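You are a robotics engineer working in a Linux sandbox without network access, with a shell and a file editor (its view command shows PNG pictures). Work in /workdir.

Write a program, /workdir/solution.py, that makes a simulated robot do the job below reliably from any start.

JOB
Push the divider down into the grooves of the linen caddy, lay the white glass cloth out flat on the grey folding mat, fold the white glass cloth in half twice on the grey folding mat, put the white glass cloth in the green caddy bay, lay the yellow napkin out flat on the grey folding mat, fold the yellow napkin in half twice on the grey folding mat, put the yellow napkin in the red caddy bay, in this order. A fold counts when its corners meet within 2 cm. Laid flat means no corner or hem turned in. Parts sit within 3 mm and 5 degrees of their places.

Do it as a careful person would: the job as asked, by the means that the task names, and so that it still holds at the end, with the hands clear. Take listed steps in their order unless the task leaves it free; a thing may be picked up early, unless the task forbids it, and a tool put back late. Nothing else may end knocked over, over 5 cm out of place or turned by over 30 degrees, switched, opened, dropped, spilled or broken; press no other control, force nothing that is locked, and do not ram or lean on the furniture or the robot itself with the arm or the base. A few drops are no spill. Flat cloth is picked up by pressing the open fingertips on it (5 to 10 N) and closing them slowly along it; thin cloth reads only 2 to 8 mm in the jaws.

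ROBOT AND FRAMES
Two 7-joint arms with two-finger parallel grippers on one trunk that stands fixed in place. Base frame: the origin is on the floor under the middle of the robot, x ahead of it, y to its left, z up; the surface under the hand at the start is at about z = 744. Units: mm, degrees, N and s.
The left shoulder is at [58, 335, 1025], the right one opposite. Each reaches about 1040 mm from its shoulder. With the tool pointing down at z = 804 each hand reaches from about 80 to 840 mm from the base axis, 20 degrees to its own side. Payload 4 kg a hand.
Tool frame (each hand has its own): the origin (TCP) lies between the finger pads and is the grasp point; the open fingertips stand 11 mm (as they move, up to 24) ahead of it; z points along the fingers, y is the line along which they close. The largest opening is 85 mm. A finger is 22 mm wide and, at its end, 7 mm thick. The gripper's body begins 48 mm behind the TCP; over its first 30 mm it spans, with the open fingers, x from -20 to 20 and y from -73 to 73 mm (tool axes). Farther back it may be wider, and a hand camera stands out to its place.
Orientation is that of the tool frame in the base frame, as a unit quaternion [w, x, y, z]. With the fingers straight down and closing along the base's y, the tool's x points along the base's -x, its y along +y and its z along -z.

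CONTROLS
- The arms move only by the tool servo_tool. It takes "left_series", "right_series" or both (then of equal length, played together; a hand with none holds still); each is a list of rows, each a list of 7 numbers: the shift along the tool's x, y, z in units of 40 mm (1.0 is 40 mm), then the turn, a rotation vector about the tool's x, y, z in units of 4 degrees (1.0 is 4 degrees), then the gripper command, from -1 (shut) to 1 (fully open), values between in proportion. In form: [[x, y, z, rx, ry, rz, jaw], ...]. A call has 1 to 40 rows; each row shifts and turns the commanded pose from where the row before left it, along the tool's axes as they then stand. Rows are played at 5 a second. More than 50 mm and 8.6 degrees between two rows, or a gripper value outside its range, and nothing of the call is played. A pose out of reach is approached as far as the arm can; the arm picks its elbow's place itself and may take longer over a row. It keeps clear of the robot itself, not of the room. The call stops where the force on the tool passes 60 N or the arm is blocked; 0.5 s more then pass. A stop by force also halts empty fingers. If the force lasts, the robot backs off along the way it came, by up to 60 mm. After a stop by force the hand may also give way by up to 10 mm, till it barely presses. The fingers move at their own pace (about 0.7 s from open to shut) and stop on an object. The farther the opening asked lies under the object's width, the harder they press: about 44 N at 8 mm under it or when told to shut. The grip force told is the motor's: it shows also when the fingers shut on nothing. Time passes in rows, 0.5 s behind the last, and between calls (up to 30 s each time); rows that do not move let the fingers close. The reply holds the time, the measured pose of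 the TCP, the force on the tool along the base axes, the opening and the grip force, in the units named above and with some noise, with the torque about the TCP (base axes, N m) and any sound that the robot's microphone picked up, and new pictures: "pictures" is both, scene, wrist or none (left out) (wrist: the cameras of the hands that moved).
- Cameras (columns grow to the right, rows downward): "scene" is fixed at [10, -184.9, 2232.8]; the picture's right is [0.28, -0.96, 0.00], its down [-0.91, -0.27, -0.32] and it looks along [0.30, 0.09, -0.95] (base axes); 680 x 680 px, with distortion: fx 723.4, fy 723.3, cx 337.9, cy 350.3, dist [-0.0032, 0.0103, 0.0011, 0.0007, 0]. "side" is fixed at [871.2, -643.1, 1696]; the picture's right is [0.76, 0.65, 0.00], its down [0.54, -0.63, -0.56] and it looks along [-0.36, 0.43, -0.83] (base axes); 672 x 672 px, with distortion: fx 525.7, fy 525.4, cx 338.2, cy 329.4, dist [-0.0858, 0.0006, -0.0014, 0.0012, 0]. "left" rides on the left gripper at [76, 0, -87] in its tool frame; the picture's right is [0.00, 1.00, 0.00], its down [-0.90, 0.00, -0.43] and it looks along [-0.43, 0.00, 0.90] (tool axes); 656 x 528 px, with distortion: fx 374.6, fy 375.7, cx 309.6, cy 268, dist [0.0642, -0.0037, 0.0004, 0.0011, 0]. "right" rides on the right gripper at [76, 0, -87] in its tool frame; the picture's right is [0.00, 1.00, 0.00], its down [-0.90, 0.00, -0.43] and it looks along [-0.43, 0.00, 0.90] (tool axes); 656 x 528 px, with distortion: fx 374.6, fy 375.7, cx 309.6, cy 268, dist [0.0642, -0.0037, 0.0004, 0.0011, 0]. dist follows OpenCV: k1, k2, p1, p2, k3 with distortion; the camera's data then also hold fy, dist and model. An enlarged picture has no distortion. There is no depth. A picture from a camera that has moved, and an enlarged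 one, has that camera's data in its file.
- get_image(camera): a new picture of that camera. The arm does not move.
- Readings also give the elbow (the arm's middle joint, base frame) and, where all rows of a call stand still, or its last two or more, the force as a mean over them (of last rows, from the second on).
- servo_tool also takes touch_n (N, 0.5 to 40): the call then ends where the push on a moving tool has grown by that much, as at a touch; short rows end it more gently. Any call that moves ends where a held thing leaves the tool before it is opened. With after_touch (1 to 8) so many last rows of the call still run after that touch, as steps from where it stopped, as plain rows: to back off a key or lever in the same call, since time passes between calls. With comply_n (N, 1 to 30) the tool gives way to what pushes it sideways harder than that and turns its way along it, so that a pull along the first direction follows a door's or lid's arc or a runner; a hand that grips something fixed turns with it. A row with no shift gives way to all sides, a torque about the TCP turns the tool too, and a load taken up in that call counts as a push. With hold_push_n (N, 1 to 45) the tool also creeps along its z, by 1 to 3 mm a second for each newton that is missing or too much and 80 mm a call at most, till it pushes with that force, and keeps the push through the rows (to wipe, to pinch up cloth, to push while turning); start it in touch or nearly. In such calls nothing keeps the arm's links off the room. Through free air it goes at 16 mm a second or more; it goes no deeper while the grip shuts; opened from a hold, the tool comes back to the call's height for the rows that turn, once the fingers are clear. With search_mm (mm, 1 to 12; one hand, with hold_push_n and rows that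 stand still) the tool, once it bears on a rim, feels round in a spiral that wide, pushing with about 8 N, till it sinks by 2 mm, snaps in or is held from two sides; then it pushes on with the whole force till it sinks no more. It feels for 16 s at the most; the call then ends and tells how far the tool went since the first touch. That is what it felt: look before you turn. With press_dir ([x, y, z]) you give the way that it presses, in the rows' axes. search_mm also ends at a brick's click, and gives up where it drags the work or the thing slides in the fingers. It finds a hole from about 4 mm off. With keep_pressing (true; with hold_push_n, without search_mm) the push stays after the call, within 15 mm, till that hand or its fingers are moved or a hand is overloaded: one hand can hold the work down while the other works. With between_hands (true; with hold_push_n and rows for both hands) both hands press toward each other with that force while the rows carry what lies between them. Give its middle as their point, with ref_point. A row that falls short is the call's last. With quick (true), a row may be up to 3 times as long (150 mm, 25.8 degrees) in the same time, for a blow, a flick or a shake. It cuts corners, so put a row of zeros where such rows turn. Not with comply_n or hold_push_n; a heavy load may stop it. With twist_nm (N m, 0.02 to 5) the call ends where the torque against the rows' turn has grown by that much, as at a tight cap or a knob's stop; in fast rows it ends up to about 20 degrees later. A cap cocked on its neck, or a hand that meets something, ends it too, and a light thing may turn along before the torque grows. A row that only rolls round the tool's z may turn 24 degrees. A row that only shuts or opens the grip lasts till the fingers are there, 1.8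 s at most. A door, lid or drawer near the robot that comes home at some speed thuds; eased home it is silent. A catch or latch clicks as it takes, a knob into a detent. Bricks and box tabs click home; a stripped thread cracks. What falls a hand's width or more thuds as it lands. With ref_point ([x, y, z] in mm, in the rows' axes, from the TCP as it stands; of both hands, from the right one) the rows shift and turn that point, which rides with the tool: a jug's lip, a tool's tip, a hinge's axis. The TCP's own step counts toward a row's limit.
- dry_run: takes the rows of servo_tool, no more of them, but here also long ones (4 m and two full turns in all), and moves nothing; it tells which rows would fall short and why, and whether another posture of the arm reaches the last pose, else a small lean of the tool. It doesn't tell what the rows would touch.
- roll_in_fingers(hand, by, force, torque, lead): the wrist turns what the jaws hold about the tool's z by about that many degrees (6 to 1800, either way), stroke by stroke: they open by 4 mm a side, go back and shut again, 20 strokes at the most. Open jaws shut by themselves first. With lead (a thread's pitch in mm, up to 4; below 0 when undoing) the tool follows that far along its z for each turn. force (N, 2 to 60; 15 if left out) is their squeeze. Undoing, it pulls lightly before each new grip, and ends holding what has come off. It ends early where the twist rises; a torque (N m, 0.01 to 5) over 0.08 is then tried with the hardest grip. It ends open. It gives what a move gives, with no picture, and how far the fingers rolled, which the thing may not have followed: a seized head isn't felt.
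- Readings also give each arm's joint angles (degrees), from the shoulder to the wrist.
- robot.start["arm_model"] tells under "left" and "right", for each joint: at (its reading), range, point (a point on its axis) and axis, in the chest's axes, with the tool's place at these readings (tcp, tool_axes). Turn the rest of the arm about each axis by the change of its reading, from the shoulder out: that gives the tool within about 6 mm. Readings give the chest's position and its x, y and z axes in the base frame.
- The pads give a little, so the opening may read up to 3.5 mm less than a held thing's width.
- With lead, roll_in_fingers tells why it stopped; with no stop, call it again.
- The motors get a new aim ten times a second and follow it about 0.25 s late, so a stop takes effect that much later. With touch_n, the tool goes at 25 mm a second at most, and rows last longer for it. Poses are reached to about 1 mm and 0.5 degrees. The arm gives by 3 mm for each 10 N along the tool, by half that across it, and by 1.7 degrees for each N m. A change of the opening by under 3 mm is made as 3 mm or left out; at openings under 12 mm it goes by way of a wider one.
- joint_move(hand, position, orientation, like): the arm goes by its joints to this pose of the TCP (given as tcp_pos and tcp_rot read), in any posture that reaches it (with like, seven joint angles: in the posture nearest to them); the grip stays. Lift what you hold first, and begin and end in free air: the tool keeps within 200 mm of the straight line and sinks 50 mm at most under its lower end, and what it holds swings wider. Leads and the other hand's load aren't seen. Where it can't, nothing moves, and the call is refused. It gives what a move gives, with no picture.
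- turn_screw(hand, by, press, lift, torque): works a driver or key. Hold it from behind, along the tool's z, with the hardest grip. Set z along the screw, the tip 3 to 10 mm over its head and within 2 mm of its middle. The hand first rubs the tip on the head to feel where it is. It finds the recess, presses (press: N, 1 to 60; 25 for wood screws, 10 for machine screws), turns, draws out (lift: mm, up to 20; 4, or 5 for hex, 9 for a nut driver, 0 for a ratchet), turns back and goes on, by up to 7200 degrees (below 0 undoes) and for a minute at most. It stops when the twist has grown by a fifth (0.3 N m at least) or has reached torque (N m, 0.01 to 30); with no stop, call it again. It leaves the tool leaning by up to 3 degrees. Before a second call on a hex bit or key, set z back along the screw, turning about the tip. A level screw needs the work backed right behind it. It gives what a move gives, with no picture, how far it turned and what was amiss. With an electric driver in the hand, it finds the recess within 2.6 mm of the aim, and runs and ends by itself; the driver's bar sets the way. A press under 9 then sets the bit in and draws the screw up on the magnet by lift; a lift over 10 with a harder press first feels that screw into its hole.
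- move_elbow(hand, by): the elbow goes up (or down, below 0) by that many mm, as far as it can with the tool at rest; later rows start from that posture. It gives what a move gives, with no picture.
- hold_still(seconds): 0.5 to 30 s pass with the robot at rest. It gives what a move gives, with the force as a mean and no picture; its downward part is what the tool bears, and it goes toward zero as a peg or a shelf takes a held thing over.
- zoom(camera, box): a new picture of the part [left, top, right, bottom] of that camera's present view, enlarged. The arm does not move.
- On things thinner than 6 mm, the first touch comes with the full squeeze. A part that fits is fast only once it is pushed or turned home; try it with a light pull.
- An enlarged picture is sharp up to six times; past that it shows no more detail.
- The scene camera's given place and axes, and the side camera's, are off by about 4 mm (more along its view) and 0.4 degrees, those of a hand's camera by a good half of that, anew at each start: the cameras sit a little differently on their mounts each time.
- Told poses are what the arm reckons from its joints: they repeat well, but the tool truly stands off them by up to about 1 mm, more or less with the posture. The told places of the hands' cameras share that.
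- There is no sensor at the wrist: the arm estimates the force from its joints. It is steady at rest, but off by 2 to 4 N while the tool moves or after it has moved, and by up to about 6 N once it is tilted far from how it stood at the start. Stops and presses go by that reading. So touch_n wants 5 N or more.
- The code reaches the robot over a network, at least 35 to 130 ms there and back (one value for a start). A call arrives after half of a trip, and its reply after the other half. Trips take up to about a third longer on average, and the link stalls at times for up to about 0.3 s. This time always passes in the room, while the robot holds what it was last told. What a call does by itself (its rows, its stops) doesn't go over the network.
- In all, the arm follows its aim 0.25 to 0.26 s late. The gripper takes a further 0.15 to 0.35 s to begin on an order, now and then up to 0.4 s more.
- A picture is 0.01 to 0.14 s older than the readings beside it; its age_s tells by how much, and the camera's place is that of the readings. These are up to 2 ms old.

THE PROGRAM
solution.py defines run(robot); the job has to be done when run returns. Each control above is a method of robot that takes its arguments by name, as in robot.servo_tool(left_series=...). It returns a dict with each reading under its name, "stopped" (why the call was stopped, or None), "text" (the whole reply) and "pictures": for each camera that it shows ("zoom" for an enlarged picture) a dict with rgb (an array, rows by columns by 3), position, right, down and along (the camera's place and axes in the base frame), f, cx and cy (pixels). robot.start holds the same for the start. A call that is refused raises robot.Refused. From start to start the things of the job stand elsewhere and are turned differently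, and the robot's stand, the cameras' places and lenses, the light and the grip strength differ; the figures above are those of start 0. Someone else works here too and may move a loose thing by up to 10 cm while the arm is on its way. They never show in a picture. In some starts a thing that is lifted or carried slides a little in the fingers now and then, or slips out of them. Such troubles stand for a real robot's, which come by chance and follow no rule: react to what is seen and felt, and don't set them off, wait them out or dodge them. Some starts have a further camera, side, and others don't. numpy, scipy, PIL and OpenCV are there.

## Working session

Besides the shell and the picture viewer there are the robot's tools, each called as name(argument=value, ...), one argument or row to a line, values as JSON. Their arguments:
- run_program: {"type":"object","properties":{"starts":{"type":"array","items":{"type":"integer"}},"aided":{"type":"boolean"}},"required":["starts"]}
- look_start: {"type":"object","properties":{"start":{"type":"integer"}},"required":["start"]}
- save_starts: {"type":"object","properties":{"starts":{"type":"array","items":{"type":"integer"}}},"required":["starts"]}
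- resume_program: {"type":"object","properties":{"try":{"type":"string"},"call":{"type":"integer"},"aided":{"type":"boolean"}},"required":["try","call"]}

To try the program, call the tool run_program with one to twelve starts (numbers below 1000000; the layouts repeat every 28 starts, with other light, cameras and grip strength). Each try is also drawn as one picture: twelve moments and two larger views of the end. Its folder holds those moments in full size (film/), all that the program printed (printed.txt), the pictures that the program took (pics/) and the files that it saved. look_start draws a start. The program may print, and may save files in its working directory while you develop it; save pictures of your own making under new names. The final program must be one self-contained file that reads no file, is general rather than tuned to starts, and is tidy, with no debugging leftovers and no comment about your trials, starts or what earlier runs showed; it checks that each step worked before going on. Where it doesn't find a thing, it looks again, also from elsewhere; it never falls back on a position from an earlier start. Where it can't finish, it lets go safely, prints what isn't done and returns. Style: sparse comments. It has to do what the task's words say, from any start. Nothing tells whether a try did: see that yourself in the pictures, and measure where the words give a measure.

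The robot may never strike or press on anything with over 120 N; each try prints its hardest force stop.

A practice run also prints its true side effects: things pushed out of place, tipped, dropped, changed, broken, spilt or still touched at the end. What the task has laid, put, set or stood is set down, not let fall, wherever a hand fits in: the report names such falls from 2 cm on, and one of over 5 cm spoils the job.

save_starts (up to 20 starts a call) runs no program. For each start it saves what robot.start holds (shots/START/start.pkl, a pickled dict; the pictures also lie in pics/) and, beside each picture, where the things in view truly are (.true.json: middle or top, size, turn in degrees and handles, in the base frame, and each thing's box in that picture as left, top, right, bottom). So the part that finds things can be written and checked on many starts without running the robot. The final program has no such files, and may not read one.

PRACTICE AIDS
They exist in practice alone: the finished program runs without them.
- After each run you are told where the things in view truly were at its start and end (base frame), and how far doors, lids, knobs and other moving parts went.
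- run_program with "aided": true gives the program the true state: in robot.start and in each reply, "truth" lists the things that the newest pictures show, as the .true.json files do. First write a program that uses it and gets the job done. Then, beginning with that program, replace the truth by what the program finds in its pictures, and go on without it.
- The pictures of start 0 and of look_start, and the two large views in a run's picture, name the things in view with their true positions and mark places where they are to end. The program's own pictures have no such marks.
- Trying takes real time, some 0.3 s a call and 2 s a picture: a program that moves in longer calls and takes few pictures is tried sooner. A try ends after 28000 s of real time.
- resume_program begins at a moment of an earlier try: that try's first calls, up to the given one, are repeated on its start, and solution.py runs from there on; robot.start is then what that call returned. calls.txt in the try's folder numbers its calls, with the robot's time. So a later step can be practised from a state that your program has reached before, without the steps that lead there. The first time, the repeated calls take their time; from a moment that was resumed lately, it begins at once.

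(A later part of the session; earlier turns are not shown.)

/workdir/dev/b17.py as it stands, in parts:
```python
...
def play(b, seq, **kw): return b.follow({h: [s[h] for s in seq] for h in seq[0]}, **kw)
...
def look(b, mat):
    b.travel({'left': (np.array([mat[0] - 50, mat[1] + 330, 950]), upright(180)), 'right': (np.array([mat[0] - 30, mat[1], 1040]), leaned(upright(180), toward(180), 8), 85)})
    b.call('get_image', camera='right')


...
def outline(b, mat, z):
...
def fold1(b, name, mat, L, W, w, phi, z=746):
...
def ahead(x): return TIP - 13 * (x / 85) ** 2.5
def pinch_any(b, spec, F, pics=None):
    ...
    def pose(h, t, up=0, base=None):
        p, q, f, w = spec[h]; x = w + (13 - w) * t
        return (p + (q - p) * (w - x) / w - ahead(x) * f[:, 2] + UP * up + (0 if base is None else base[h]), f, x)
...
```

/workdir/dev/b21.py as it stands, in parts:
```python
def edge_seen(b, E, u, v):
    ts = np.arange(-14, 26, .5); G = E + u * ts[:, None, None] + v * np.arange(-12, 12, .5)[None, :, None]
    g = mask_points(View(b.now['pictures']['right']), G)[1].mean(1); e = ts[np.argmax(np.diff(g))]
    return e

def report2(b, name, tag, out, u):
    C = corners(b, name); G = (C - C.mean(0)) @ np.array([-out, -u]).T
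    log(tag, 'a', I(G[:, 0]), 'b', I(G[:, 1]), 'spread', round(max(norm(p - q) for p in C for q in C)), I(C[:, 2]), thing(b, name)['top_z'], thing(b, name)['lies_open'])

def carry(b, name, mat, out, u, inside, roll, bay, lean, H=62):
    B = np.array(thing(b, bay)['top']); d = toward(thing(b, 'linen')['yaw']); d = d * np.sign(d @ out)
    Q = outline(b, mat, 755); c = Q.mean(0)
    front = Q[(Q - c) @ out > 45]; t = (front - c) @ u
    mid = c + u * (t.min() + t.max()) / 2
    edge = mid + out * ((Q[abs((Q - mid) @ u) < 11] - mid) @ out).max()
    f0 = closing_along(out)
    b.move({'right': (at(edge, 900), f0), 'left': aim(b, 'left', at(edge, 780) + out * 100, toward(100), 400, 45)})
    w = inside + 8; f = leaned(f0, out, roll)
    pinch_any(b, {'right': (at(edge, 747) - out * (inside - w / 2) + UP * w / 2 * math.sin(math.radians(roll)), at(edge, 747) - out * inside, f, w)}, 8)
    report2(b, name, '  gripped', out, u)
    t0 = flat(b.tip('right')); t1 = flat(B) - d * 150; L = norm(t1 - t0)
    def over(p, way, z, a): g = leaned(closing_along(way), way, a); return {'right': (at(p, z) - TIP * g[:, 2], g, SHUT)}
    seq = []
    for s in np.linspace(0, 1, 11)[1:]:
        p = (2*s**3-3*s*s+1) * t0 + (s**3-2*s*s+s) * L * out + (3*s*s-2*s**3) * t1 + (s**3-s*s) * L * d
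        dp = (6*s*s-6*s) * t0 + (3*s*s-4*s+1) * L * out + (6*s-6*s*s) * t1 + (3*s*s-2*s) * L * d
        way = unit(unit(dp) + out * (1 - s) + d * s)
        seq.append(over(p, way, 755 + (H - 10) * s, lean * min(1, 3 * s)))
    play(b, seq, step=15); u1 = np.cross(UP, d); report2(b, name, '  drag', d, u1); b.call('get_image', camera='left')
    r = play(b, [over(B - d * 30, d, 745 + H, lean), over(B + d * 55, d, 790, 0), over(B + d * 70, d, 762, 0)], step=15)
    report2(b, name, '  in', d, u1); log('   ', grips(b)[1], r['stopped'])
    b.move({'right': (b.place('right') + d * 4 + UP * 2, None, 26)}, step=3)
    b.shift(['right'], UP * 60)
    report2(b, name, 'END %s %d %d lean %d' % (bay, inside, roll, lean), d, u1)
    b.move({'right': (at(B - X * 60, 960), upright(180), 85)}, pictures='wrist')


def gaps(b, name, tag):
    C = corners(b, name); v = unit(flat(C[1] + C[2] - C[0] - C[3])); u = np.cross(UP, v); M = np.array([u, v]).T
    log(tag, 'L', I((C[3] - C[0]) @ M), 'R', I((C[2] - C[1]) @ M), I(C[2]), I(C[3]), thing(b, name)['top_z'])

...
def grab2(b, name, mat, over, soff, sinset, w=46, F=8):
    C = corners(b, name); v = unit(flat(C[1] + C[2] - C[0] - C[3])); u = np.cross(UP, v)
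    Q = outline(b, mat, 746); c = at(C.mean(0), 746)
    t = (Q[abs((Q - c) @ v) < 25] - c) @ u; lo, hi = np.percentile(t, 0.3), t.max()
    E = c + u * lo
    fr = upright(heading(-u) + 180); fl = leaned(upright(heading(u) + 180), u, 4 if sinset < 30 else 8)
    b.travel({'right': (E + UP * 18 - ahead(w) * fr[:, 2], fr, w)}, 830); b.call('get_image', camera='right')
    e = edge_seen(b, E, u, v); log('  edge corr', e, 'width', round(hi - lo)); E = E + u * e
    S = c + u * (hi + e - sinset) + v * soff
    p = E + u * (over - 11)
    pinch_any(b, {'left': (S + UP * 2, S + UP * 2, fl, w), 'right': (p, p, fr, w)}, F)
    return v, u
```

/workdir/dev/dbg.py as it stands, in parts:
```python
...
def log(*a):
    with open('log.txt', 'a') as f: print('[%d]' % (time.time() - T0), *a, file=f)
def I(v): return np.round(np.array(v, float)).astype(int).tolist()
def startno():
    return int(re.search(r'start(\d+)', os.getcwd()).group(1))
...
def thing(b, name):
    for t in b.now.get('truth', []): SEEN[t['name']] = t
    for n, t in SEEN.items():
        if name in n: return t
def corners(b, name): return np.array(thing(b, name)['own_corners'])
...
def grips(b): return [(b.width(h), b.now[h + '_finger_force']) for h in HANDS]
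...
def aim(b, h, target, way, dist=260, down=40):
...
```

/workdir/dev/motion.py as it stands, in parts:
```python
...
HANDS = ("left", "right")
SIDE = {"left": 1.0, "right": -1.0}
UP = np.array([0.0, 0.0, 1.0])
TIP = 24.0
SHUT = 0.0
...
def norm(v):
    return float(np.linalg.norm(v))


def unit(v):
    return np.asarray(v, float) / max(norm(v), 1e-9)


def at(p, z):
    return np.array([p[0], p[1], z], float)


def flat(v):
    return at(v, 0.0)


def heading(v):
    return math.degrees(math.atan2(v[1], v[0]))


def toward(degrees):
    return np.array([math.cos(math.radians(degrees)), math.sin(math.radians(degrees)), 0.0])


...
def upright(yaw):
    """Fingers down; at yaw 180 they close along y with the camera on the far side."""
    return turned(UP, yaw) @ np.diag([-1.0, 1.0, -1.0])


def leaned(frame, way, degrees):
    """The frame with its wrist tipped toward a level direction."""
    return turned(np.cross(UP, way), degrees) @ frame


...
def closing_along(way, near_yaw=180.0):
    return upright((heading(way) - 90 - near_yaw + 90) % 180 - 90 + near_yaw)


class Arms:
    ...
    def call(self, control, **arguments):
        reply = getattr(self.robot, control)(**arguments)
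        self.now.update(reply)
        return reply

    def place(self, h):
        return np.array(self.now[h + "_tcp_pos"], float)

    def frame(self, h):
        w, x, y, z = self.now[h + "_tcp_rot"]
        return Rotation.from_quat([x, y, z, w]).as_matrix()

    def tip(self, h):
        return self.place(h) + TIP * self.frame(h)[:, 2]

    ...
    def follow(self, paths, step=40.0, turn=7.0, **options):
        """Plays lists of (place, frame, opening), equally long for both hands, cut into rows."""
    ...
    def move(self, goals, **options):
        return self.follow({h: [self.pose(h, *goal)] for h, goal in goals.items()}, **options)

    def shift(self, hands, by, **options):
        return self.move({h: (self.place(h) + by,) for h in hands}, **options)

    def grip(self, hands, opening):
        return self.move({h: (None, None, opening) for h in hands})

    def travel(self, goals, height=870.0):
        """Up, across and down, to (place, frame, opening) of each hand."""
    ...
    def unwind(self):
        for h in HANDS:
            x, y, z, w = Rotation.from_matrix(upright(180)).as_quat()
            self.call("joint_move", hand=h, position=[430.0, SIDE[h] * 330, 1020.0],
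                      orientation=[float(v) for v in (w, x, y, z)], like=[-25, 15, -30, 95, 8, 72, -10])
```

View /workdir/pics/m.png

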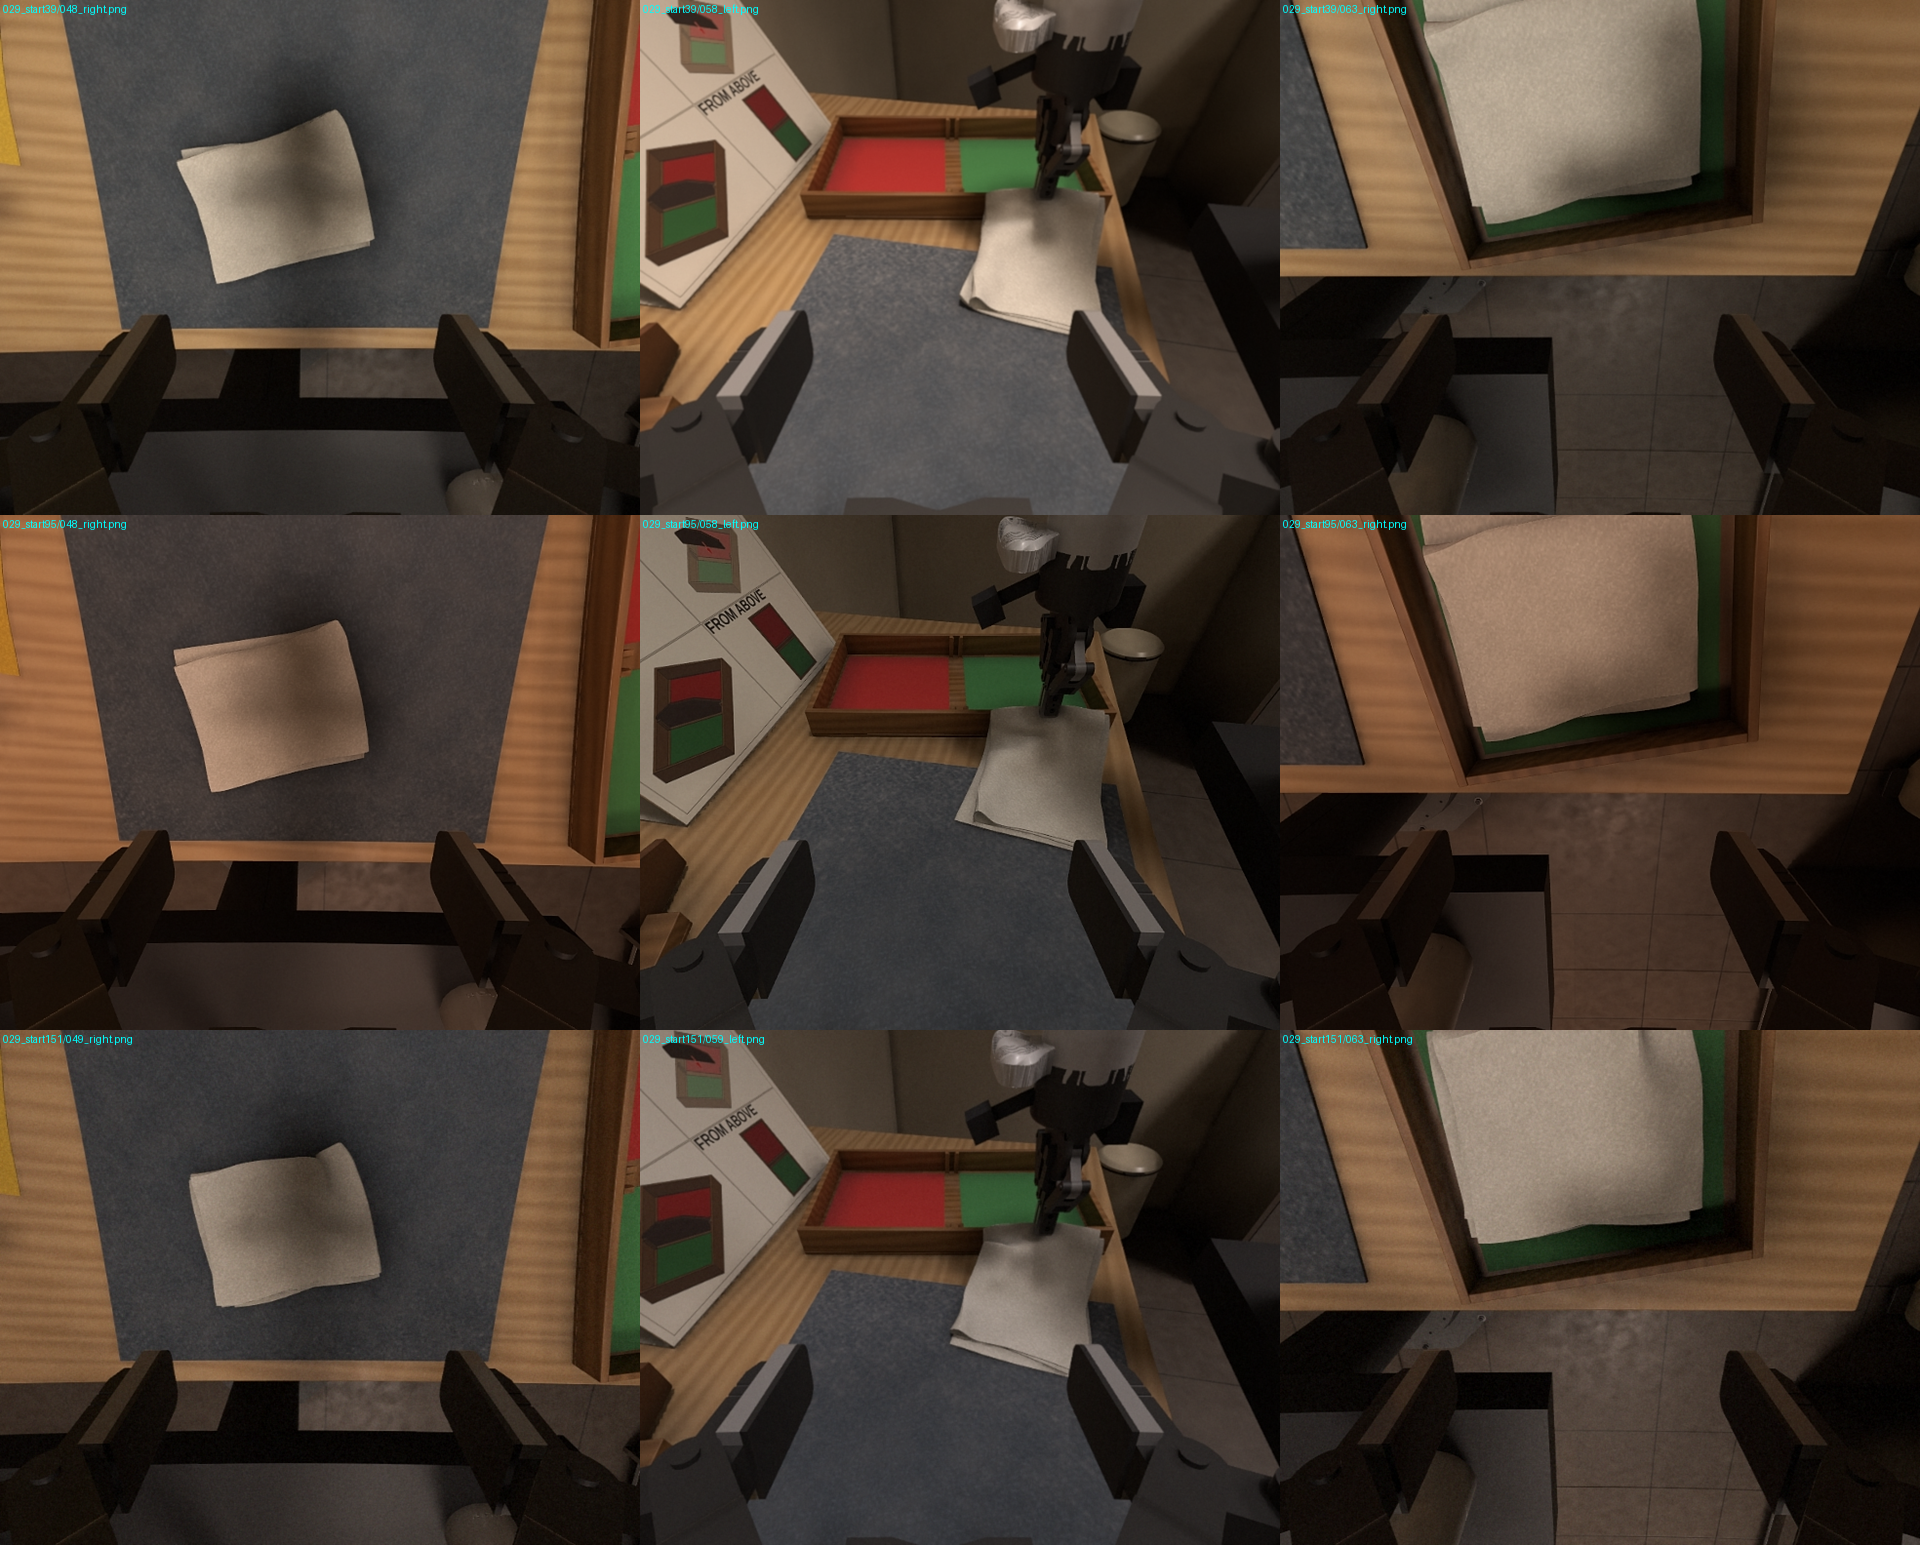

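```bash
cd /workdir
cat > dev/e25.py <<'E'

def grab3(b, name, mat, over, sinset, w=46, F=8):
    C = corners(b, name); v = unit(flat(C[2] - C[3])); u = np.cross(UP, v)
    Q = outline(b, mat, 746); c = at((C[2] + C[3]) / 2, 746); l = (C[2] + C[3] - C[0] - C[1]) @ v / 2
    t = (Q[abs((Q - c) @ v) < 25] - c) @ u; lo, hi = np.percentile(t, 0.3), t.max()
    E = c + u * lo - v * l / 2
    f0 = upright(heading(-u) + 180); fl = leaned(upright(heading(u) + 180), u, 4)
    b.travel({'right': (E + UP * 18 - ahead(w) * f0[:, 2], f0, w)}, 830); b.call('get_image', camera='right')
    e = edge_seen(b, E, u, v) / 2; log('  edge corr', e, 'width', round(hi - lo), 'l', round(l)); E = E + u * e
    S = c + u * (hi + e - sinset) - v * 5
    p = E + u * (over - 11)
    pinch_any(b, {'left': (S + UP * 2, S + UP * 2, fl, w), 'right': (p, p, f0, w)}, F)
    return v, u

def carry(b, name, mat, out, u, bay, mode, H=62):
    B = np.array(thing(b, bay)['top']); d = toward(thing(b, 'linen')['yaw']); d = d * np.sign(d @ out)
    Q = outline(b, mat, 755); c = Q.mean(0)
    front = Q[(Q - c) @ out > 45]; t = (front - c) @ u
    mid = c + u * (t.min() + t.max()) / 2
    edge = mid + out * ((Q[abs((Q - mid) @ u) < 11] - mid) @ out).max()
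    f0 = closing_along(out)
    b.move({'right': (at(edge, 900) + out * 150, f0), 'left': aim(b, 'left', at(edge, 760), toward(25), 230, 40)}); b.call('get_image', camera='left')
    b.move({'left': aim(b, 'left', at(edge, 760), toward(50), 330, 35)})
    if mode == 'pin':
        inside, roll = 20, 5; w = inside + 8; f = leaned(f0, out, roll)
        pinch_any(b, {'right': (at(edge, 747) - out * (inside - w / 2) + UP * w / 2 * math.sin(math.radians(roll)), at(edge, 747) - out * inside, f, w)}, 8)
    else:
        inside, roll = 27, 12; w = inside + 7; f = leaned(f0, out, roll)
        pinch_any(b, {'right': (at(edge, 746) - out * (inside - w / 2) + UP * w / 2 * math.sin(math.radians(roll)), at(edge, 746) - out * 10, f, w)}, 6)
    report2(b, name, '  gripped', out, u); b.call('get_image', camera='left')
    t0 = flat(b.tip('right')); t1 = flat(B) - d * 150; L = norm(t1 - t0)
    def over(p, way, z, a): g = leaned(closing_along(way), way, a); return {'right': (at(p, z) - TIP * g[:, 2], g, SHUT)}
    seq = []
    for s in np.linspace(0, 1, 11)[1:]:
        p = (2*s**3-3*s*s+1) * t0 + (s**3-2*s*s+s) * L * out + (3*s*s-2*s**3) * t1 + (s**3-s*s) * L * d
        dp = (6*s*s-6*s) * t0 + (3*s*s-4*s+1) * L * out + (6*s-6*s*s) * t1 + (3*s*s-2*s) * L * d
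        way = unit(unit(dp) + out * (1 - s) + d * s)
        seq.append(over(p, way, 755 + (H - 10) * s, 0))
    play(b, seq, step=15); u1 = np.cross(UP, d); report2(b, name, '  drag', d, u1)
    r = play(b, [over(B - d * 30, d, 745 + H, 0), over(B + d * 55, d, 790, 0), over(B + d * 70, d, 762, 0)], step=15)
    log('   ', grips(b)[1], r['stopped'])
    b.move({'right': (b.place('right') + d * 4 + UP * 2, None, 26)}, step=3)
    b.shift(['right'], UP * 60)
    report2(b, name, 'END %s %s' % (bay, mode), d, u1)
    C = corners(b, name)
    slide(b, {'right': (C[0] + d * 45 + u1 * 35, u1 * 10 + d * 2)}, z=754)
    report2(b, name, 'nudged', d, u1)

def slide(b, moves, F=8, z=750):
    b.travel({h: (at(p, z + 25 + TIP), closing_along(d), SHUT) for h, (p, d) in moves.items()}, 830)
    b.move({h: (at(p, z + TIP),) for h, (p, d) in moves.items()})
    b.follow({h: [b.pose(h)] * 4 for h in moves}, hold_push_n=F)
    b.move({h: (b.place(h) + d,) for h, (p, d) in moves.items()}, step=4, hold_push_n=F); b.shift(moves, UP * 30)

def run(robot):
    b = Arms(robot); k = startno() // 28 % 6; name = 'white'
    mat = np.array(thing(b, 'mat')['top'])
    b.unwind()
    fold1(b, name, mat, 280, 360, 46, 14, 742)
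    gaps(b, name, 'gaps')
    C = corners(b, name); v = unit(flat(C[1] + C[2] - C[0] - C[3])); u = np.cross(UP, v); l = (C[2] + C[3] - C[0] - C[1]) @ v / 2
    slide(b, {'right': (C[1] + u * 95 - v * 25, u * np.clip((l - 4) * 2.5, 10, 20))})
    gaps(b, name, 'slid')
    look(b, mat)
    v, u = grab3(b, name, mat, 9, 23)
    P = {h: at(b.tip(h), 745) for h in HANDS}; R = {h: b.frame(h) for h in HANDS}; c = (P['left'] + P['right']) / 2
    def go(d, points, tag=None, **kw):
        o = 200
        r = b.follow({h: [(P[h] + d * (s - o) + UP * z - TIP * R[h][:, 2], R[h], SHUT) for s, z in points] for h in HANDS}, **kw)
        if r['stopped']: log('STOP', r['stopped'])
        if tag:
            C = corners(b, name); log(tag, points[-1], 's', I((C - c) @ d + o), 'b', I((C - c) @ -u), 'z', I(C[:, 2] - 745), 'spread', round(max(norm(p - q) for p in C for q in C)), grips(b) if 'hang' in tag else '')
    go(v, [(200, 197), (-25, 197)], 'hang', step=18)
    go(v, [(0, 165), (45, 158), (225, 28), (250, 10)], 'down', step=14)
    b.grip(HANDS, 26); b.move({h: (b.place(h) + u * SIDE[h] * 28 + UP * 10,) for h in HANDS}, step=10); b.shift(HANDS, UP * 50)
    report2(b, name, 'FOLD2', v, u)
    look(b, mat)
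    carry(b, name, mat, v, u, 'green', ['pin', 'scoop'][k % 2])
E
cat dev/motion.py dev/view.py dev/dbg.py dev/b17.py dev/b21.py dev/e25.py > solution.py; python -c "import solution"
```

```text
(no output)
```

run_program(
  starts=[11,39,67,95,123,151],
  aided=true,
)

```text
start 11: the program crashed; ended at 108 s after 38 calls; force stops 0; side effects: none; picture: runs/031_start11/film.png
truly, at the start (base frame, mm): linen caddy middle [528.0, -486.0, 761.0], turned -80.0 degrees; divider middle [715.0, -19.0, 781.0], turned -75.0 degrees; white glass cloth middle [453.0, 321.0, 741.0], its own corners [[297.0, 499.0, 741.0], [320.0, 139.0, 741.0], [600.0, 148.0, 741.0], [576.0, 509.0, 741.0]], 100% lying open; grey folding mat top [485.0, -95.0, 744.0], turned -90.0 degrees; green caddy bay top [429.0, -503.0, 747.0], turned -80.0 degrees; yellow napkin middle [661.0, 326.0, 740.0], its own corners [[515.0, 493.0, 741.0], [495.0, 192.0, 741.0], [798.0, 166.0, 741.0], [817.0, 468.0, 742.0]], 100% lying open; red caddy bay top [626.0, -469.0, 747.0], turned -80.0 degrees; slotted rest middle [715.0, -19.0, 752.0], turned -75.0 degrees
truly, at the end (base frame, mm): linen caddy middle [528.0, -486.0, 761.0], turned -80.0 degrees; divider middle [715.0, -19.0, 781.0], turned -75.0 degrees; white glass cloth middle [466.0, -72.0, 750.0], its own corners [[376.0, 3.0, 747.0], [397.0, 0.0, 745.0], [395.0, 5.0, 747.0], [387.0, 1.0, 747.0]], 27% lying open; grey folding mat top [485.0, -95.0, 744.0], turned -90.0 degrees; green caddy bay top [429.0, -503.0, 747.0], turned -80.0 degrees; yellow napkin middle [661.0, 326.0, 740.0], its own corners [[515.0, 493.0, 741.0], [495.0, 192.0, 741.0], [798.0, 166.0, 741.0], [817.0, 468.0, 742.0]], 100%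 lying open; red caddy bay top [626.0, -469.0, 747.0], turned -80.0 degrees; slotted rest middle [715.0, -19.0, 752.0], turned -75.0 degrees; leaflet middle [864.0, -378.0, 873.0], turned -91.0 degrees
Traceback (most recent call last):
  File "solution.py", line 558, in run
    carry(b, name, mat, v, u, 'green', ['pin', 'scoop'][k % 2])
    ~~~~~^^^^^^^^^^^^^^^^^^^^^^^^^^^^^^^^^^^^^^^^^^^^^^^^^^^^^^
  File "solution.py", line 503, in carry
    b.move({'left': aim(b, 'left', at(edge, 760), toward(50), 330, 35)})
    ~~~~~~^^^^^^^^^^^^^^^^^^^^^^^^^^^^^^^^^^^^^^^^^^^^^^^^^^^^^^^^^^^^^^
  File "solution.py", line 159, in move
    return self.follow({h: [self.pose(h, *goal)] for h, goal in goals.items()}, **options)
           ~~~~~~~~~~~^^^^^^^^^^^^^^^^^^^^^^^^^^^^^^^^^^^^^^^^^^^^^^^^^^^^^^^^^^^^^^^^^^^^
  File "solution.py", line 146, in follow
    reply = self.call("servo_tool", **series, **options)
  File "solution.py", line 95, in call
    reply = getattr(self.robot, control)(**arguments)
Refused: row 1 steps farther than a row can; nothing moved

start 39: the program crashed; ended at 109 s after 38 calls; force stops 0; side effects: none; picture: runs/031_start39/film.png
truly, at the start (base frame, mm): linen caddy middle [528.0, -486.0, 761.0], turned -80.0 degrees; divider middle [715.0, -19.0, 781.0], turned -75.0 degrees; white glass cloth middle [453.0, 321.0, 741.0], its own corners [[297.0, 499.0, 741.0], [320.0, 139.0, 741.0], [600.0, 148.0, 741.0], [576.0, 509.0, 741.0]], 100% lying open; grey folding mat top [485.0, -95.0, 744.0], turned -90.0 degrees; green caddy bay top [429.0, -503.0, 747.0], turned -80.0 degrees; yellow napkin middle [661.0, 326.0, 740.0], its own corners [[515.0, 493.0, 741.0], [495.0, 192.0, 741.0], [798.0, 166.0, 741.0], [817.0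, 468.0, 742.0]], 100% lying open; red caddy bay top [626.0, -469.0, 747.0], turned -80.0 degrees; slotted rest middle [715.0, -19.0, 752.0], turned -75.0 degrees
truly, at the end (base frame, mm): linen caddy middle [528.0, -486.0, 761.0], turned -80.0 degrees; divider middle [715.0, -19.0, 781.0], turned -75.0 degrees; white glass cloth middle [464.0, -75.0, 750.0], its own corners [[370.0, -5.0, 746.0], [400.0, -3.0, 745.0], [387.0, -2.0, 746.0], [380.0, -5.0, 746.0]], 27% lying open; grey folding mat top [485.0, -95.0, 744.0], turned -90.0 degrees; green caddy bay top [429.0, -503.0, 747.0], turned -80.0 degrees; yellow napkin middle [661.0, 326.0, 740.0], its own corners [[515.0, 493.0, 741.0], [495.0, 192.0, 741.0], [798.0, 166.0, 741.0], [817.0, 468.0, 742.0]], 100% lying open; red caddy bay top [626.0, -469.0, 747.0], turned -80.0 degrees; slotted rest middle [715.0, -19.0, 752.0], turned -75.0 degrees; leaflet middle [864.0, -378.0, 873.0], turned -91.0 degrees
Traceback (most recent call last):
  File "solution.py", line 558, in run
    carry(b, name, mat, v, u, 'green', ['pin', 'scoop'][k % 2])
    ~~~~~^^^^^^^^^^^^^^^^^^^^^^^^^^^^^^^^^^^^^^^^^^^^^^^^^^^^^^
  File "solution.py", line 503, in carry
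    b.move({'left': aim(b, 'left', at(edge, 760), toward(50), 330, 35)})
    ~~~~~~^^^^^^^^^^^^^^^^^^^^^^^^^^^^^^^^^^^^^^^^^^^^^^^^^^^^^^^^^^^^^^
  File "solution.py", line 159, in move
    return self.follow({h: [self.pose(h, *goal)] for h, goal in goals.items()}, **options)
           ~~~~~~~~~~~^^^^^^^^^^^^^^^^^^^^^^^^^^^^^^^^^^^^^^^^^^^^^^^^^^^^^^^^^^^^^^^^^^^^
  File "solution.py", line 146, in follow
    reply = self.call("servo_tool", **series, **options)
  File "solution.py", line 95, in call
    reply = getattr(self.robot, control)(**arguments)
Refused: row 1 steps farther than a row can; nothing moved

start 67: the program crashed; ended at 106 s after 38 calls; force stops 0; side effects: none; picture: runs/031_start67/film.png
truly, at the start (base frame, mm): linen caddy middle [528.0, -486.0, 761.0], turned -80.0 degrees; divider middle [715.0, -19.0, 781.0], turned -75.0 degrees; white glass cloth middle [453.0, 321.0, 741.0], its own corners [[297.0, 499.0, 741.0], [320.0, 139.0, 741.0], [600.0, 148.0, 741.0], [576.0, 509.0, 741.0]], 100% lying open; grey folding mat top [485.0, -95.0, 744.0], turned -90.0 degrees; green caddy bay top [429.0, -503.0, 747.0], turned -80.0 degrees; yellow napkin middle [661.0, 326.0, 740.0], its own corners [[515.0, 493.0, 741.0], [495.0, 192.0, 741.0], [798.0, 166.0, 741.0], [817.0, 468.0, 742.0]], 100% lying open; red caddy bay top [626.0, -469.0, 747.0], turned -80.0 degrees; slotted rest middle [715.0, -19.0, 752.0], turned -75.0 degrees
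truly, at the end (base frame, mm): linen caddy middle [528.0, -486.0, 761.0], turned -80.0 degrees; divider middle [715.0, -19.0, 781.0], turned -75.0 degrees; white glass cloth middle [466.0, -72.0, 750.0], its own corners [[378.0, 1.0, 748.0], [396.0, -2.0, 745.0], [387.0, 2.0, 747.0], [386.0, -2.0, 748.0]], 26% lying open; grey folding mat top [485.0, -95.0, 744.0], turned -90.0 degrees; green caddy bay top [429.0, -503.0, 747.0], turned -80.0 degrees; yellow napkin middle [661.0, 326.0, 740.0], its own corners [[515.0, 493.0, 741.0], [495.0, 191.0, 741.0], [798.0, 166.0, 741.0], [817.0, 468.0, 742.0]], 100% lying open; red caddy bay top [626.0, -469.0, 747.0], turned -80.0 degrees; slotted rest middle [715.0, -19.0, 752.0], turned -75.0 degrees; leaflet middle [864.0, -378.0, 873.0], turned -91.0 degrees
Traceback (most recent call last):
  File "solution.py", line 558, in run
    carry(b, name, mat, v, u, 'green', ['pin', 'scoop'][k % 2])
    ~~~~~^^^^^^^^^^^^^^^^^^^^^^^^^^^^^^^^^^^^^^^^^^^^^^^^^^^^^^
  File "solution.py", line 503, in carry
    b.move({'left': aim(b, 'left', at(edge, 760), toward(50), 330, 35)})
    ~~~~~~^^^^^^^^^^^^^^^^^^^^^^^^^^^^^^^^^^^^^^^^^^^^^^^^^^^^^^^^^^^^^^
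  File "solution.py", line 159, in move
    return self.follow({h: [self.pose(h, *goal)] for h, goal in goals.items()}, **options)
           ~~~~~~~~~~~^^^^^^^^^^^^^^^^^^^^^^^^^^^^^^^^^^^^^^^^^^^^^^^^^^^^^^^^^^^^^^^^^^^^
  File "solution.py", line 146, in follow
    reply = self.call("servo_tool", **series, **options)
  File "solution.py", line 95, in call
    reply = getattr(self.robot, control)(**arguments)
Refused: row 1 steps farther than a row can; nothing moved

start 95: the program crashed; ended at 111 s after 38 calls; force stops 0; side effects: none; picture: runs/031_start95/film.png
truly, at the start (base frame, mm): linen caddy middle [528.0, -486.0, 761.0], turned -80.0 degrees; divider middle [715.0, -19.0, 781.0], turned -75.0 degrees; white glass cloth middle [453.0, 321.0, 741.0], its own corners [[297.0, 499.0, 741.0], [320.0, 139.0, 741.0], [600.0, 148.0, 741.0], [576.0, 509.0, 741.0]], 100% lying open; grey folding mat top [485.0, -95.0, 744.0], turned -90.0 degrees; green caddy bay top [429.0, -503.0, 747.0], turned -80.0 degrees; yellow napkin middle [661.0, 326.0, 740.0], its own corners [[515.0, 493.0, 741.0], [495.0, 192.0, 741.0], [798.0, 166.0, 741.0], [817.0, 468.0, 742.0]], 100% lying open; red caddy bay top [626.0, -469.0, 747.0], turned -80.0 degrees; slotted rest middle [715.0, -19.0, 752.0], turned -75.0 degrees
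truly, at the end (base frame, mm): linen caddy middle [528.0, -486.0, 761.0], turned -80.0 degrees; divider middle [715.0, -19.0, 781.0], turned -75.0 degrees; white glass cloth middle [473.0, -70.0, 750.0], its own corners [[381.0, 3.0, 745.0], [415.0, 6.0, 745.0], [398.0, 5.0, 745.0], [389.0, 0.0, 745.0]], 28% lying open; grey folding mat top [485.0, -95.0, 744.0], turned -90.0 degrees; green caddy bay top [429.0, -503.0, 747.0], turned -80.0 degrees; yellow napkin middle [661.0, 326.0, 740.0], its own corners [[515.0, 493.0, 741.0], [495.0, 192.0, 741.0], [798.0, 166.0, 741.0], [817.0, 468.0, 742.0]], 100% lying open; red caddy bay top [626.0, -469.0, 747.0], turned -80.0 degrees; slotted rest middle [715.0, -19.0, 752.0], turned -75.0 degrees; leaflet middle [864.0, -378.0, 873.0], turned -91.0 degrees
Traceback (most recent call last):
  File "solution.py", line 558, in run
    carry(b, name, mat, v, u, 'green', ['pin', 'scoop'][k % 2])
    ~~~~~^^^^^^^^^^^^^^^^^^^^^^^^^^^^^^^^^^^^^^^^^^^^^^^^^^^^^^
  File "solution.py", line 503, in carry
    b.move({'left': aim(b, 'left', at(edge, 760), toward(50), 330, 35)})
    ~~~~~~^^^^^^^^^^^^^^^^^^^^^^^^^^^^^^^^^^^^^^^^^^^^^^^^^^^^^^^^^^^^^^
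  File "solution.py", line 159, in move
    return self.follow({h: [self.pose(h, *goal)] for h, goal in goals.items()}, **options)
           ~~~~~~~~~~~^^^^^^^^^^^^^^^^^^^^^^^^^^^^^^^^^^^^^^^^^^^^^^^^^^^^^^^^^^^^^^^^^^^^
  File "solution.py", line 146, in follow
    reply = self.call("servo_tool", **series, **options)
  File "solution.py", line 95, in call
    reply = getattr(self.robot, control)(**arguments)
Refused: row 1 steps farther than a row can; nothing moved

start 123: the program ran to its end; ended at 135 s after 52 calls; force stops 0; side effects: none; picture: runs/031_start123/film.png
truly, at the start (base frame, mm): linen caddy middle [528.0, -486.0, 761.0], turned -80.0 degrees; divider middle [715.0, -19.0, 781.0], turned -75.0 degrees; white glass cloth middle [453.0, 321.0, 741.0], its own corners [[297.0, 499.0, 741.0], [320.0, 139.0, 741.0], [600.0, 148.0, 741.0], [576.0, 509.0, 741.0]], 100% lying open; grey folding mat top [485.0, -95.0, 744.0], turned -90.0 degrees; green caddy bay top [429.0, -503.0, 747.0], turned -80.0 degrees; yellow napkin middle [661.0, 326.0, 740.0], its own corners [[515.0, 493.0, 741.0], [495.0, 192.0, 741.0], [798.0, 166.0, 741.0], [817.0, 468.0, 742.0]], 100% lying open; red caddy bay top [626.0, -469.0, 747.0], turned -80.0 degrees; leaflet middle [864.0, -378.0, 873.0], turned -91.0 degrees; slotted rest middle [715.0, -19.0, 752.0], turned -75.0 degrees
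truly, at the end (base frame, mm): linen caddy middle [528.0, -486.0, 761.0], turned -80.0 degrees; divider middle [715.0, -19.0, 781.0], turned -75.0 degrees; white glass cloth middle [433.0, -490.0, 754.0], its own corners [[347.0, -416.0, 753.0], [386.0, -453.0, 748.0], [383.0, -417.0, 748.0], [344.0, -407.0, 776.0]], 30% lying open; grey folding mat top [485.0, -95.0, 744.0], turned -90.0 degrees; green caddy bay top [429.0, -503.0, 747.0], turned -80.0 degrees; yellow napkin middle [661.0, 326.0, 740.0], its own corners [[515.0, 493.0, 741.0], [495.0, 192.0, 741.0], [798.0, 166.0, 741.0], [817.0, 468.0, 742.0]], 100% lying open; red caddy bay top [626.0, -469.0, 747.0], turned -80.0 degrees; slotted rest middle [715.0, -19.0, 752.0], turned -75.0 degrees

start 151: the program ran to its end; ended at 130 s after 52 calls; force stops 0; side effects: none; picture: runs/031_start151/film.png
truly, at the start (base frame, mm): linen caddy middle [528.0, -486.0, 761.0], turned -80.0 degrees; divider middle [715.0, -19.0, 781.0], turned -75.0 degrees; white glass cloth middle [453.0, 321.0, 741.0], its own corners [[297.0, 499.0, 741.0], [320.0, 139.0, 741.0], [600.0, 148.0, 741.0], [576.0, 509.0, 741.0]], 100% lying open; grey folding mat top [485.0, -95.0, 744.0], turned -90.0 degrees; green caddy bay top [429.0, -503.0, 747.0], turned -80.0 degrees; yellow napkin middle [661.0, 326.0, 740.0], its own corners [[515.0, 493.0, 741.0], [495.0, 192.0, 741.0], [798.0, 166.0, 741.0], [817.0, 468.0, 742.0]], 100% lying open; red caddy bay top [626.0, -469.0, 747.0], turned -80.0 degrees; slotted rest middle [715.0, -19.0, 752.0], turned -75.0 degrees; leaflet middle [864.0, -378.0, 873.0], turned -91.0 degrees
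truly, at the end (base frame, mm): linen caddy middle [528.0, -486.0, 761.0], turned -80.0 degrees; divider middle [715.0, -19.0, 781.0], turned -75.0 degrees; white glass cloth middle [440.0, -499.0, 752.0], its own corners [[364.0, -432.0, 753.0], [374.0, -422.0, 748.0], [349.0, -420.0, 748.0], [358.0, -434.0, 752.0]], 29% lying open; grey folding mat top [485.0, -95.0, 744.0], turned -90.0 degrees; green caddy bay top [429.0, -503.0, 747.0], turned -80.0 degrees; yellow napkin middle [661.0, 326.0, 740.0], its own corners [[515.0, 493.0, 741.0], [495.0, 191.0, 741.0], [798.0, 166.0, 741.0], [817.0, 468.0, 742.0]], 100% lying open; red caddy bay top [626.0, -469.0, 747.0], turned -80.0 degrees; slotted rest middle [715.0, -19.0, 752.0], turned -75.0 degrees
```

```bash
cd /workdir; for s in 11 67 123 39 95 151; do echo == $s; tail -n +7 runs/031_start$s/log.txt | grep -v -e err ; done
```

```text
== 11
[125] gaps L [8, 10] R [4, 8] [450, -290, 745] [367, 60, 745] 759.0
[142] slid L [9, 6] R [-7, 4] [450, -290, 745] [367, 60, 745] 760.0
[157]   edge corr 2.25 width 145 l 5
[199]   pinch [(2.4, 10.5, 747), (3.2, 7.9, 745)] 778.0
[224] hang (-25, 197) s [-51, -22, -25, -49] b [60, 34, 43, 52] z [31, 31, 25, 31] spread 39 [(2.4, 10.0), (2.4, 5.9)]
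[252] down (250, 10) s [81, 89, 84, 86] b [52, 34, 34, 43] z [2, 0, 2, 2] spread 20 
[264] FOLD2 a [4, -4, 1, -1] b [12, -8, -7, 2] spread 21 [747, 745, 747, 747] 770.0 0.27
== 67
[124] gaps L [6, 10] R [4, 8] [451, -290, 745] [366, 60, 745] 760.0
[139] slid L [8, 6] R [-10, 5] [451, -290, 745] [366, 60, 745] 760.0
[153]   edge corr -2.5 width 144 l 5
[199]   pinch [(3.7, 4.8, 746), (2.8, 6.5, 746)] 778.0
[225] hang (-25, 197) s [-52, -22, -25, -49] b [61, 34, 43, 54] z [32, 31, 25, 33] spread 40 [(1.9, 31.9), (2.5, 4.6)]
[253] down (250, 10) s [83, 91, 85, 88] b [50, 35, 43, 44] z [3, 0, 2, 3] spread 18 
[267] FOLD2 a [3, -4, 2, -2] b [8, -9, -1, 1] spread 18 [748, 745, 747, 748] 773.0 0.26
== 123
[125] gaps L [2, 14] R [5, 11] [448, -290, 745] [367, 60, 745] 759.0
[141] slid L [4, 7] R [-16, 5] [448, -290, 745] [367, 60, 745] 762.0
[155]   edge corr -1.25 width 146 l 6
[208]   pinch [(2.8, 26.9, 747), (2.4, 6.4, 746)] 795.0
[235] hang (-25, 197) s [-99, -12, -13, -48] b [-5, -17, 3, 55] z [30, 49, 32, 29] spread 90 [(2.4, 26.8), (2.4, 6.4)]
[263] down (250, 10) s [77, 130, 108, 88] b [-38, -25, -11, 48] z [38, 0, 0, 0] spread 94 
[278] FOLD2 a [34, -30, -10, 5] b [-43, -16, -1, 60] spread 109 [767, 745, 745, 745] 780.0 0.31
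[339]   pinch [(4.8, 6.8, 747)] 773.0
[339]   gripped a [36, -30, -10, 5] b [-35, -18, -3, 57] spread 99 [763, 745, 745, 745] 773.0 0.3
[364]   drag a [30, -37, -14, 21] b [-27, -14, -4, 44] spread 82 [755, 745, 745, 745] 815.0 0.28
[383]     (2.0, 26.7) None
[389] END green pin a [9, -32, 3, 20] b [16, -16, -18, 18] spread 68 [755, 748, 748, 776] 788.0 0.3
[408] nudged a [10, -33, 3, 20] b [16, -16, -19, 18] spread 68 [753, 748, 748, 776] 785.0 0.3
== 39
[128] gaps L [7, 8] R [3, 8] [450, -292, 745] [364, 59, 745] 759.0
[145] slid L [9, 6] R [-6, 6] [450, -292, 745] [364, 59, 745] 760.0
[160]   edge corr -2.0 width 144 l 6
[202]   pinch [(2.3, 23.0, 746), (4.2, 2.8, 746)] 777.0
[227] hang (-25, 197) s [-45, -16, -18, -44] b [62, 28, 39, 53] z [31, 32, 25, 30] spread 45 [(1.9, 22.6), (1.9, 22.9)]
[255] down (250, 10) s [85, 91, 86, 87] b [55, 28, 40, 48] z [2, 0, 1, 2] spread 28 
[270] FOLD2 a [2, -3, 1, 0] b [14, -15, -3, 4] spread 30 [746, 745, 746, 746] 770.0 0.27
== 95
[124] gaps L [6, 11] R [4, 9] [451, -289, 745] [369, 62, 745] 759.0
[140] slid L [8, 6] R [-9, 6] [452, -289, 745] [369, 62, 745] 761.0
[155]   edge corr -2.5 width 146 l 6
[217]   pinch [(3.6, 35.8, 748), (2.4, 14.0, 745)] 776.0
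[245] hang (-25, 197) s [-61, -21, -21, -57] b [53, 18, 36, 50] z [32, 30, 25, 35] spread 53 [(1.9, 36.3), (1.9, 13.3)]
[273] down (250, 10) s [81, 87, 84, 87] b [45, 15, 32, 42] z [0, 0, 0, 0] spread 30 
[285] FOLD2 a [3, -2, 1, -2] b [14, -19, -3, 7] spread 34 [745, 745, 745, 745] 772.0 0.28
== 151
[124] gaps L [-1, 15] R [6, 12] [452, -289, 745] [367, 59, 745] 759.0
[139] slid L [1, 9] R [-15, 4] [452, -289, 745] [367, 59, 745] 762.0
[153]   edge corr 0.0 width 148 l 7
[189]   pinch [(4.4, 6.8, 748), (2.7, 5.9, 746)] 772.0
[214] hang (-25, 197) s [-45, -29, -29, -44] b [37, 22, 56, 53] z [30, 32, 27, 31] spread 35 [(2.4, 2.4), (2.7, 5.6)]
[242] down (250, 10) s [79, 92, 86, 86] b [35, 30, 55, 51] z [4, 0, 0, 2] spread 26 
[257] FOLD2 a [6, -5, 0, -2] b [-6, -13, 12, 7] spread 26 [749, 745, 745, 747] 777.0 0.28
[298]   pinch [(11.2, 20.2, 747)] 779.0
[298]   gripped a [-1, 1, 5, -4] b [-6, -12, 13, 5] spread 26 [750, 745, 745, 747] 779.0 0.28
[318]   drag a [-5, -1, 10, -5] b [-5, -12, 11, 6] spread 26 [750, 745, 745, 748] 819.0 0.24
[336]     (10.4, 19.2) None
[341] END green scoop a [-5, 3, 9, -6] b [-2, -13, 11, 4] spread 25 [753, 748, 748, 752] 777.0 0.29
[364] nudged a [-5, 3, 9, -6] b [-2, -13, 11, 4] spread 25 [753, 748, 748, 752] 777.0 0.29
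```

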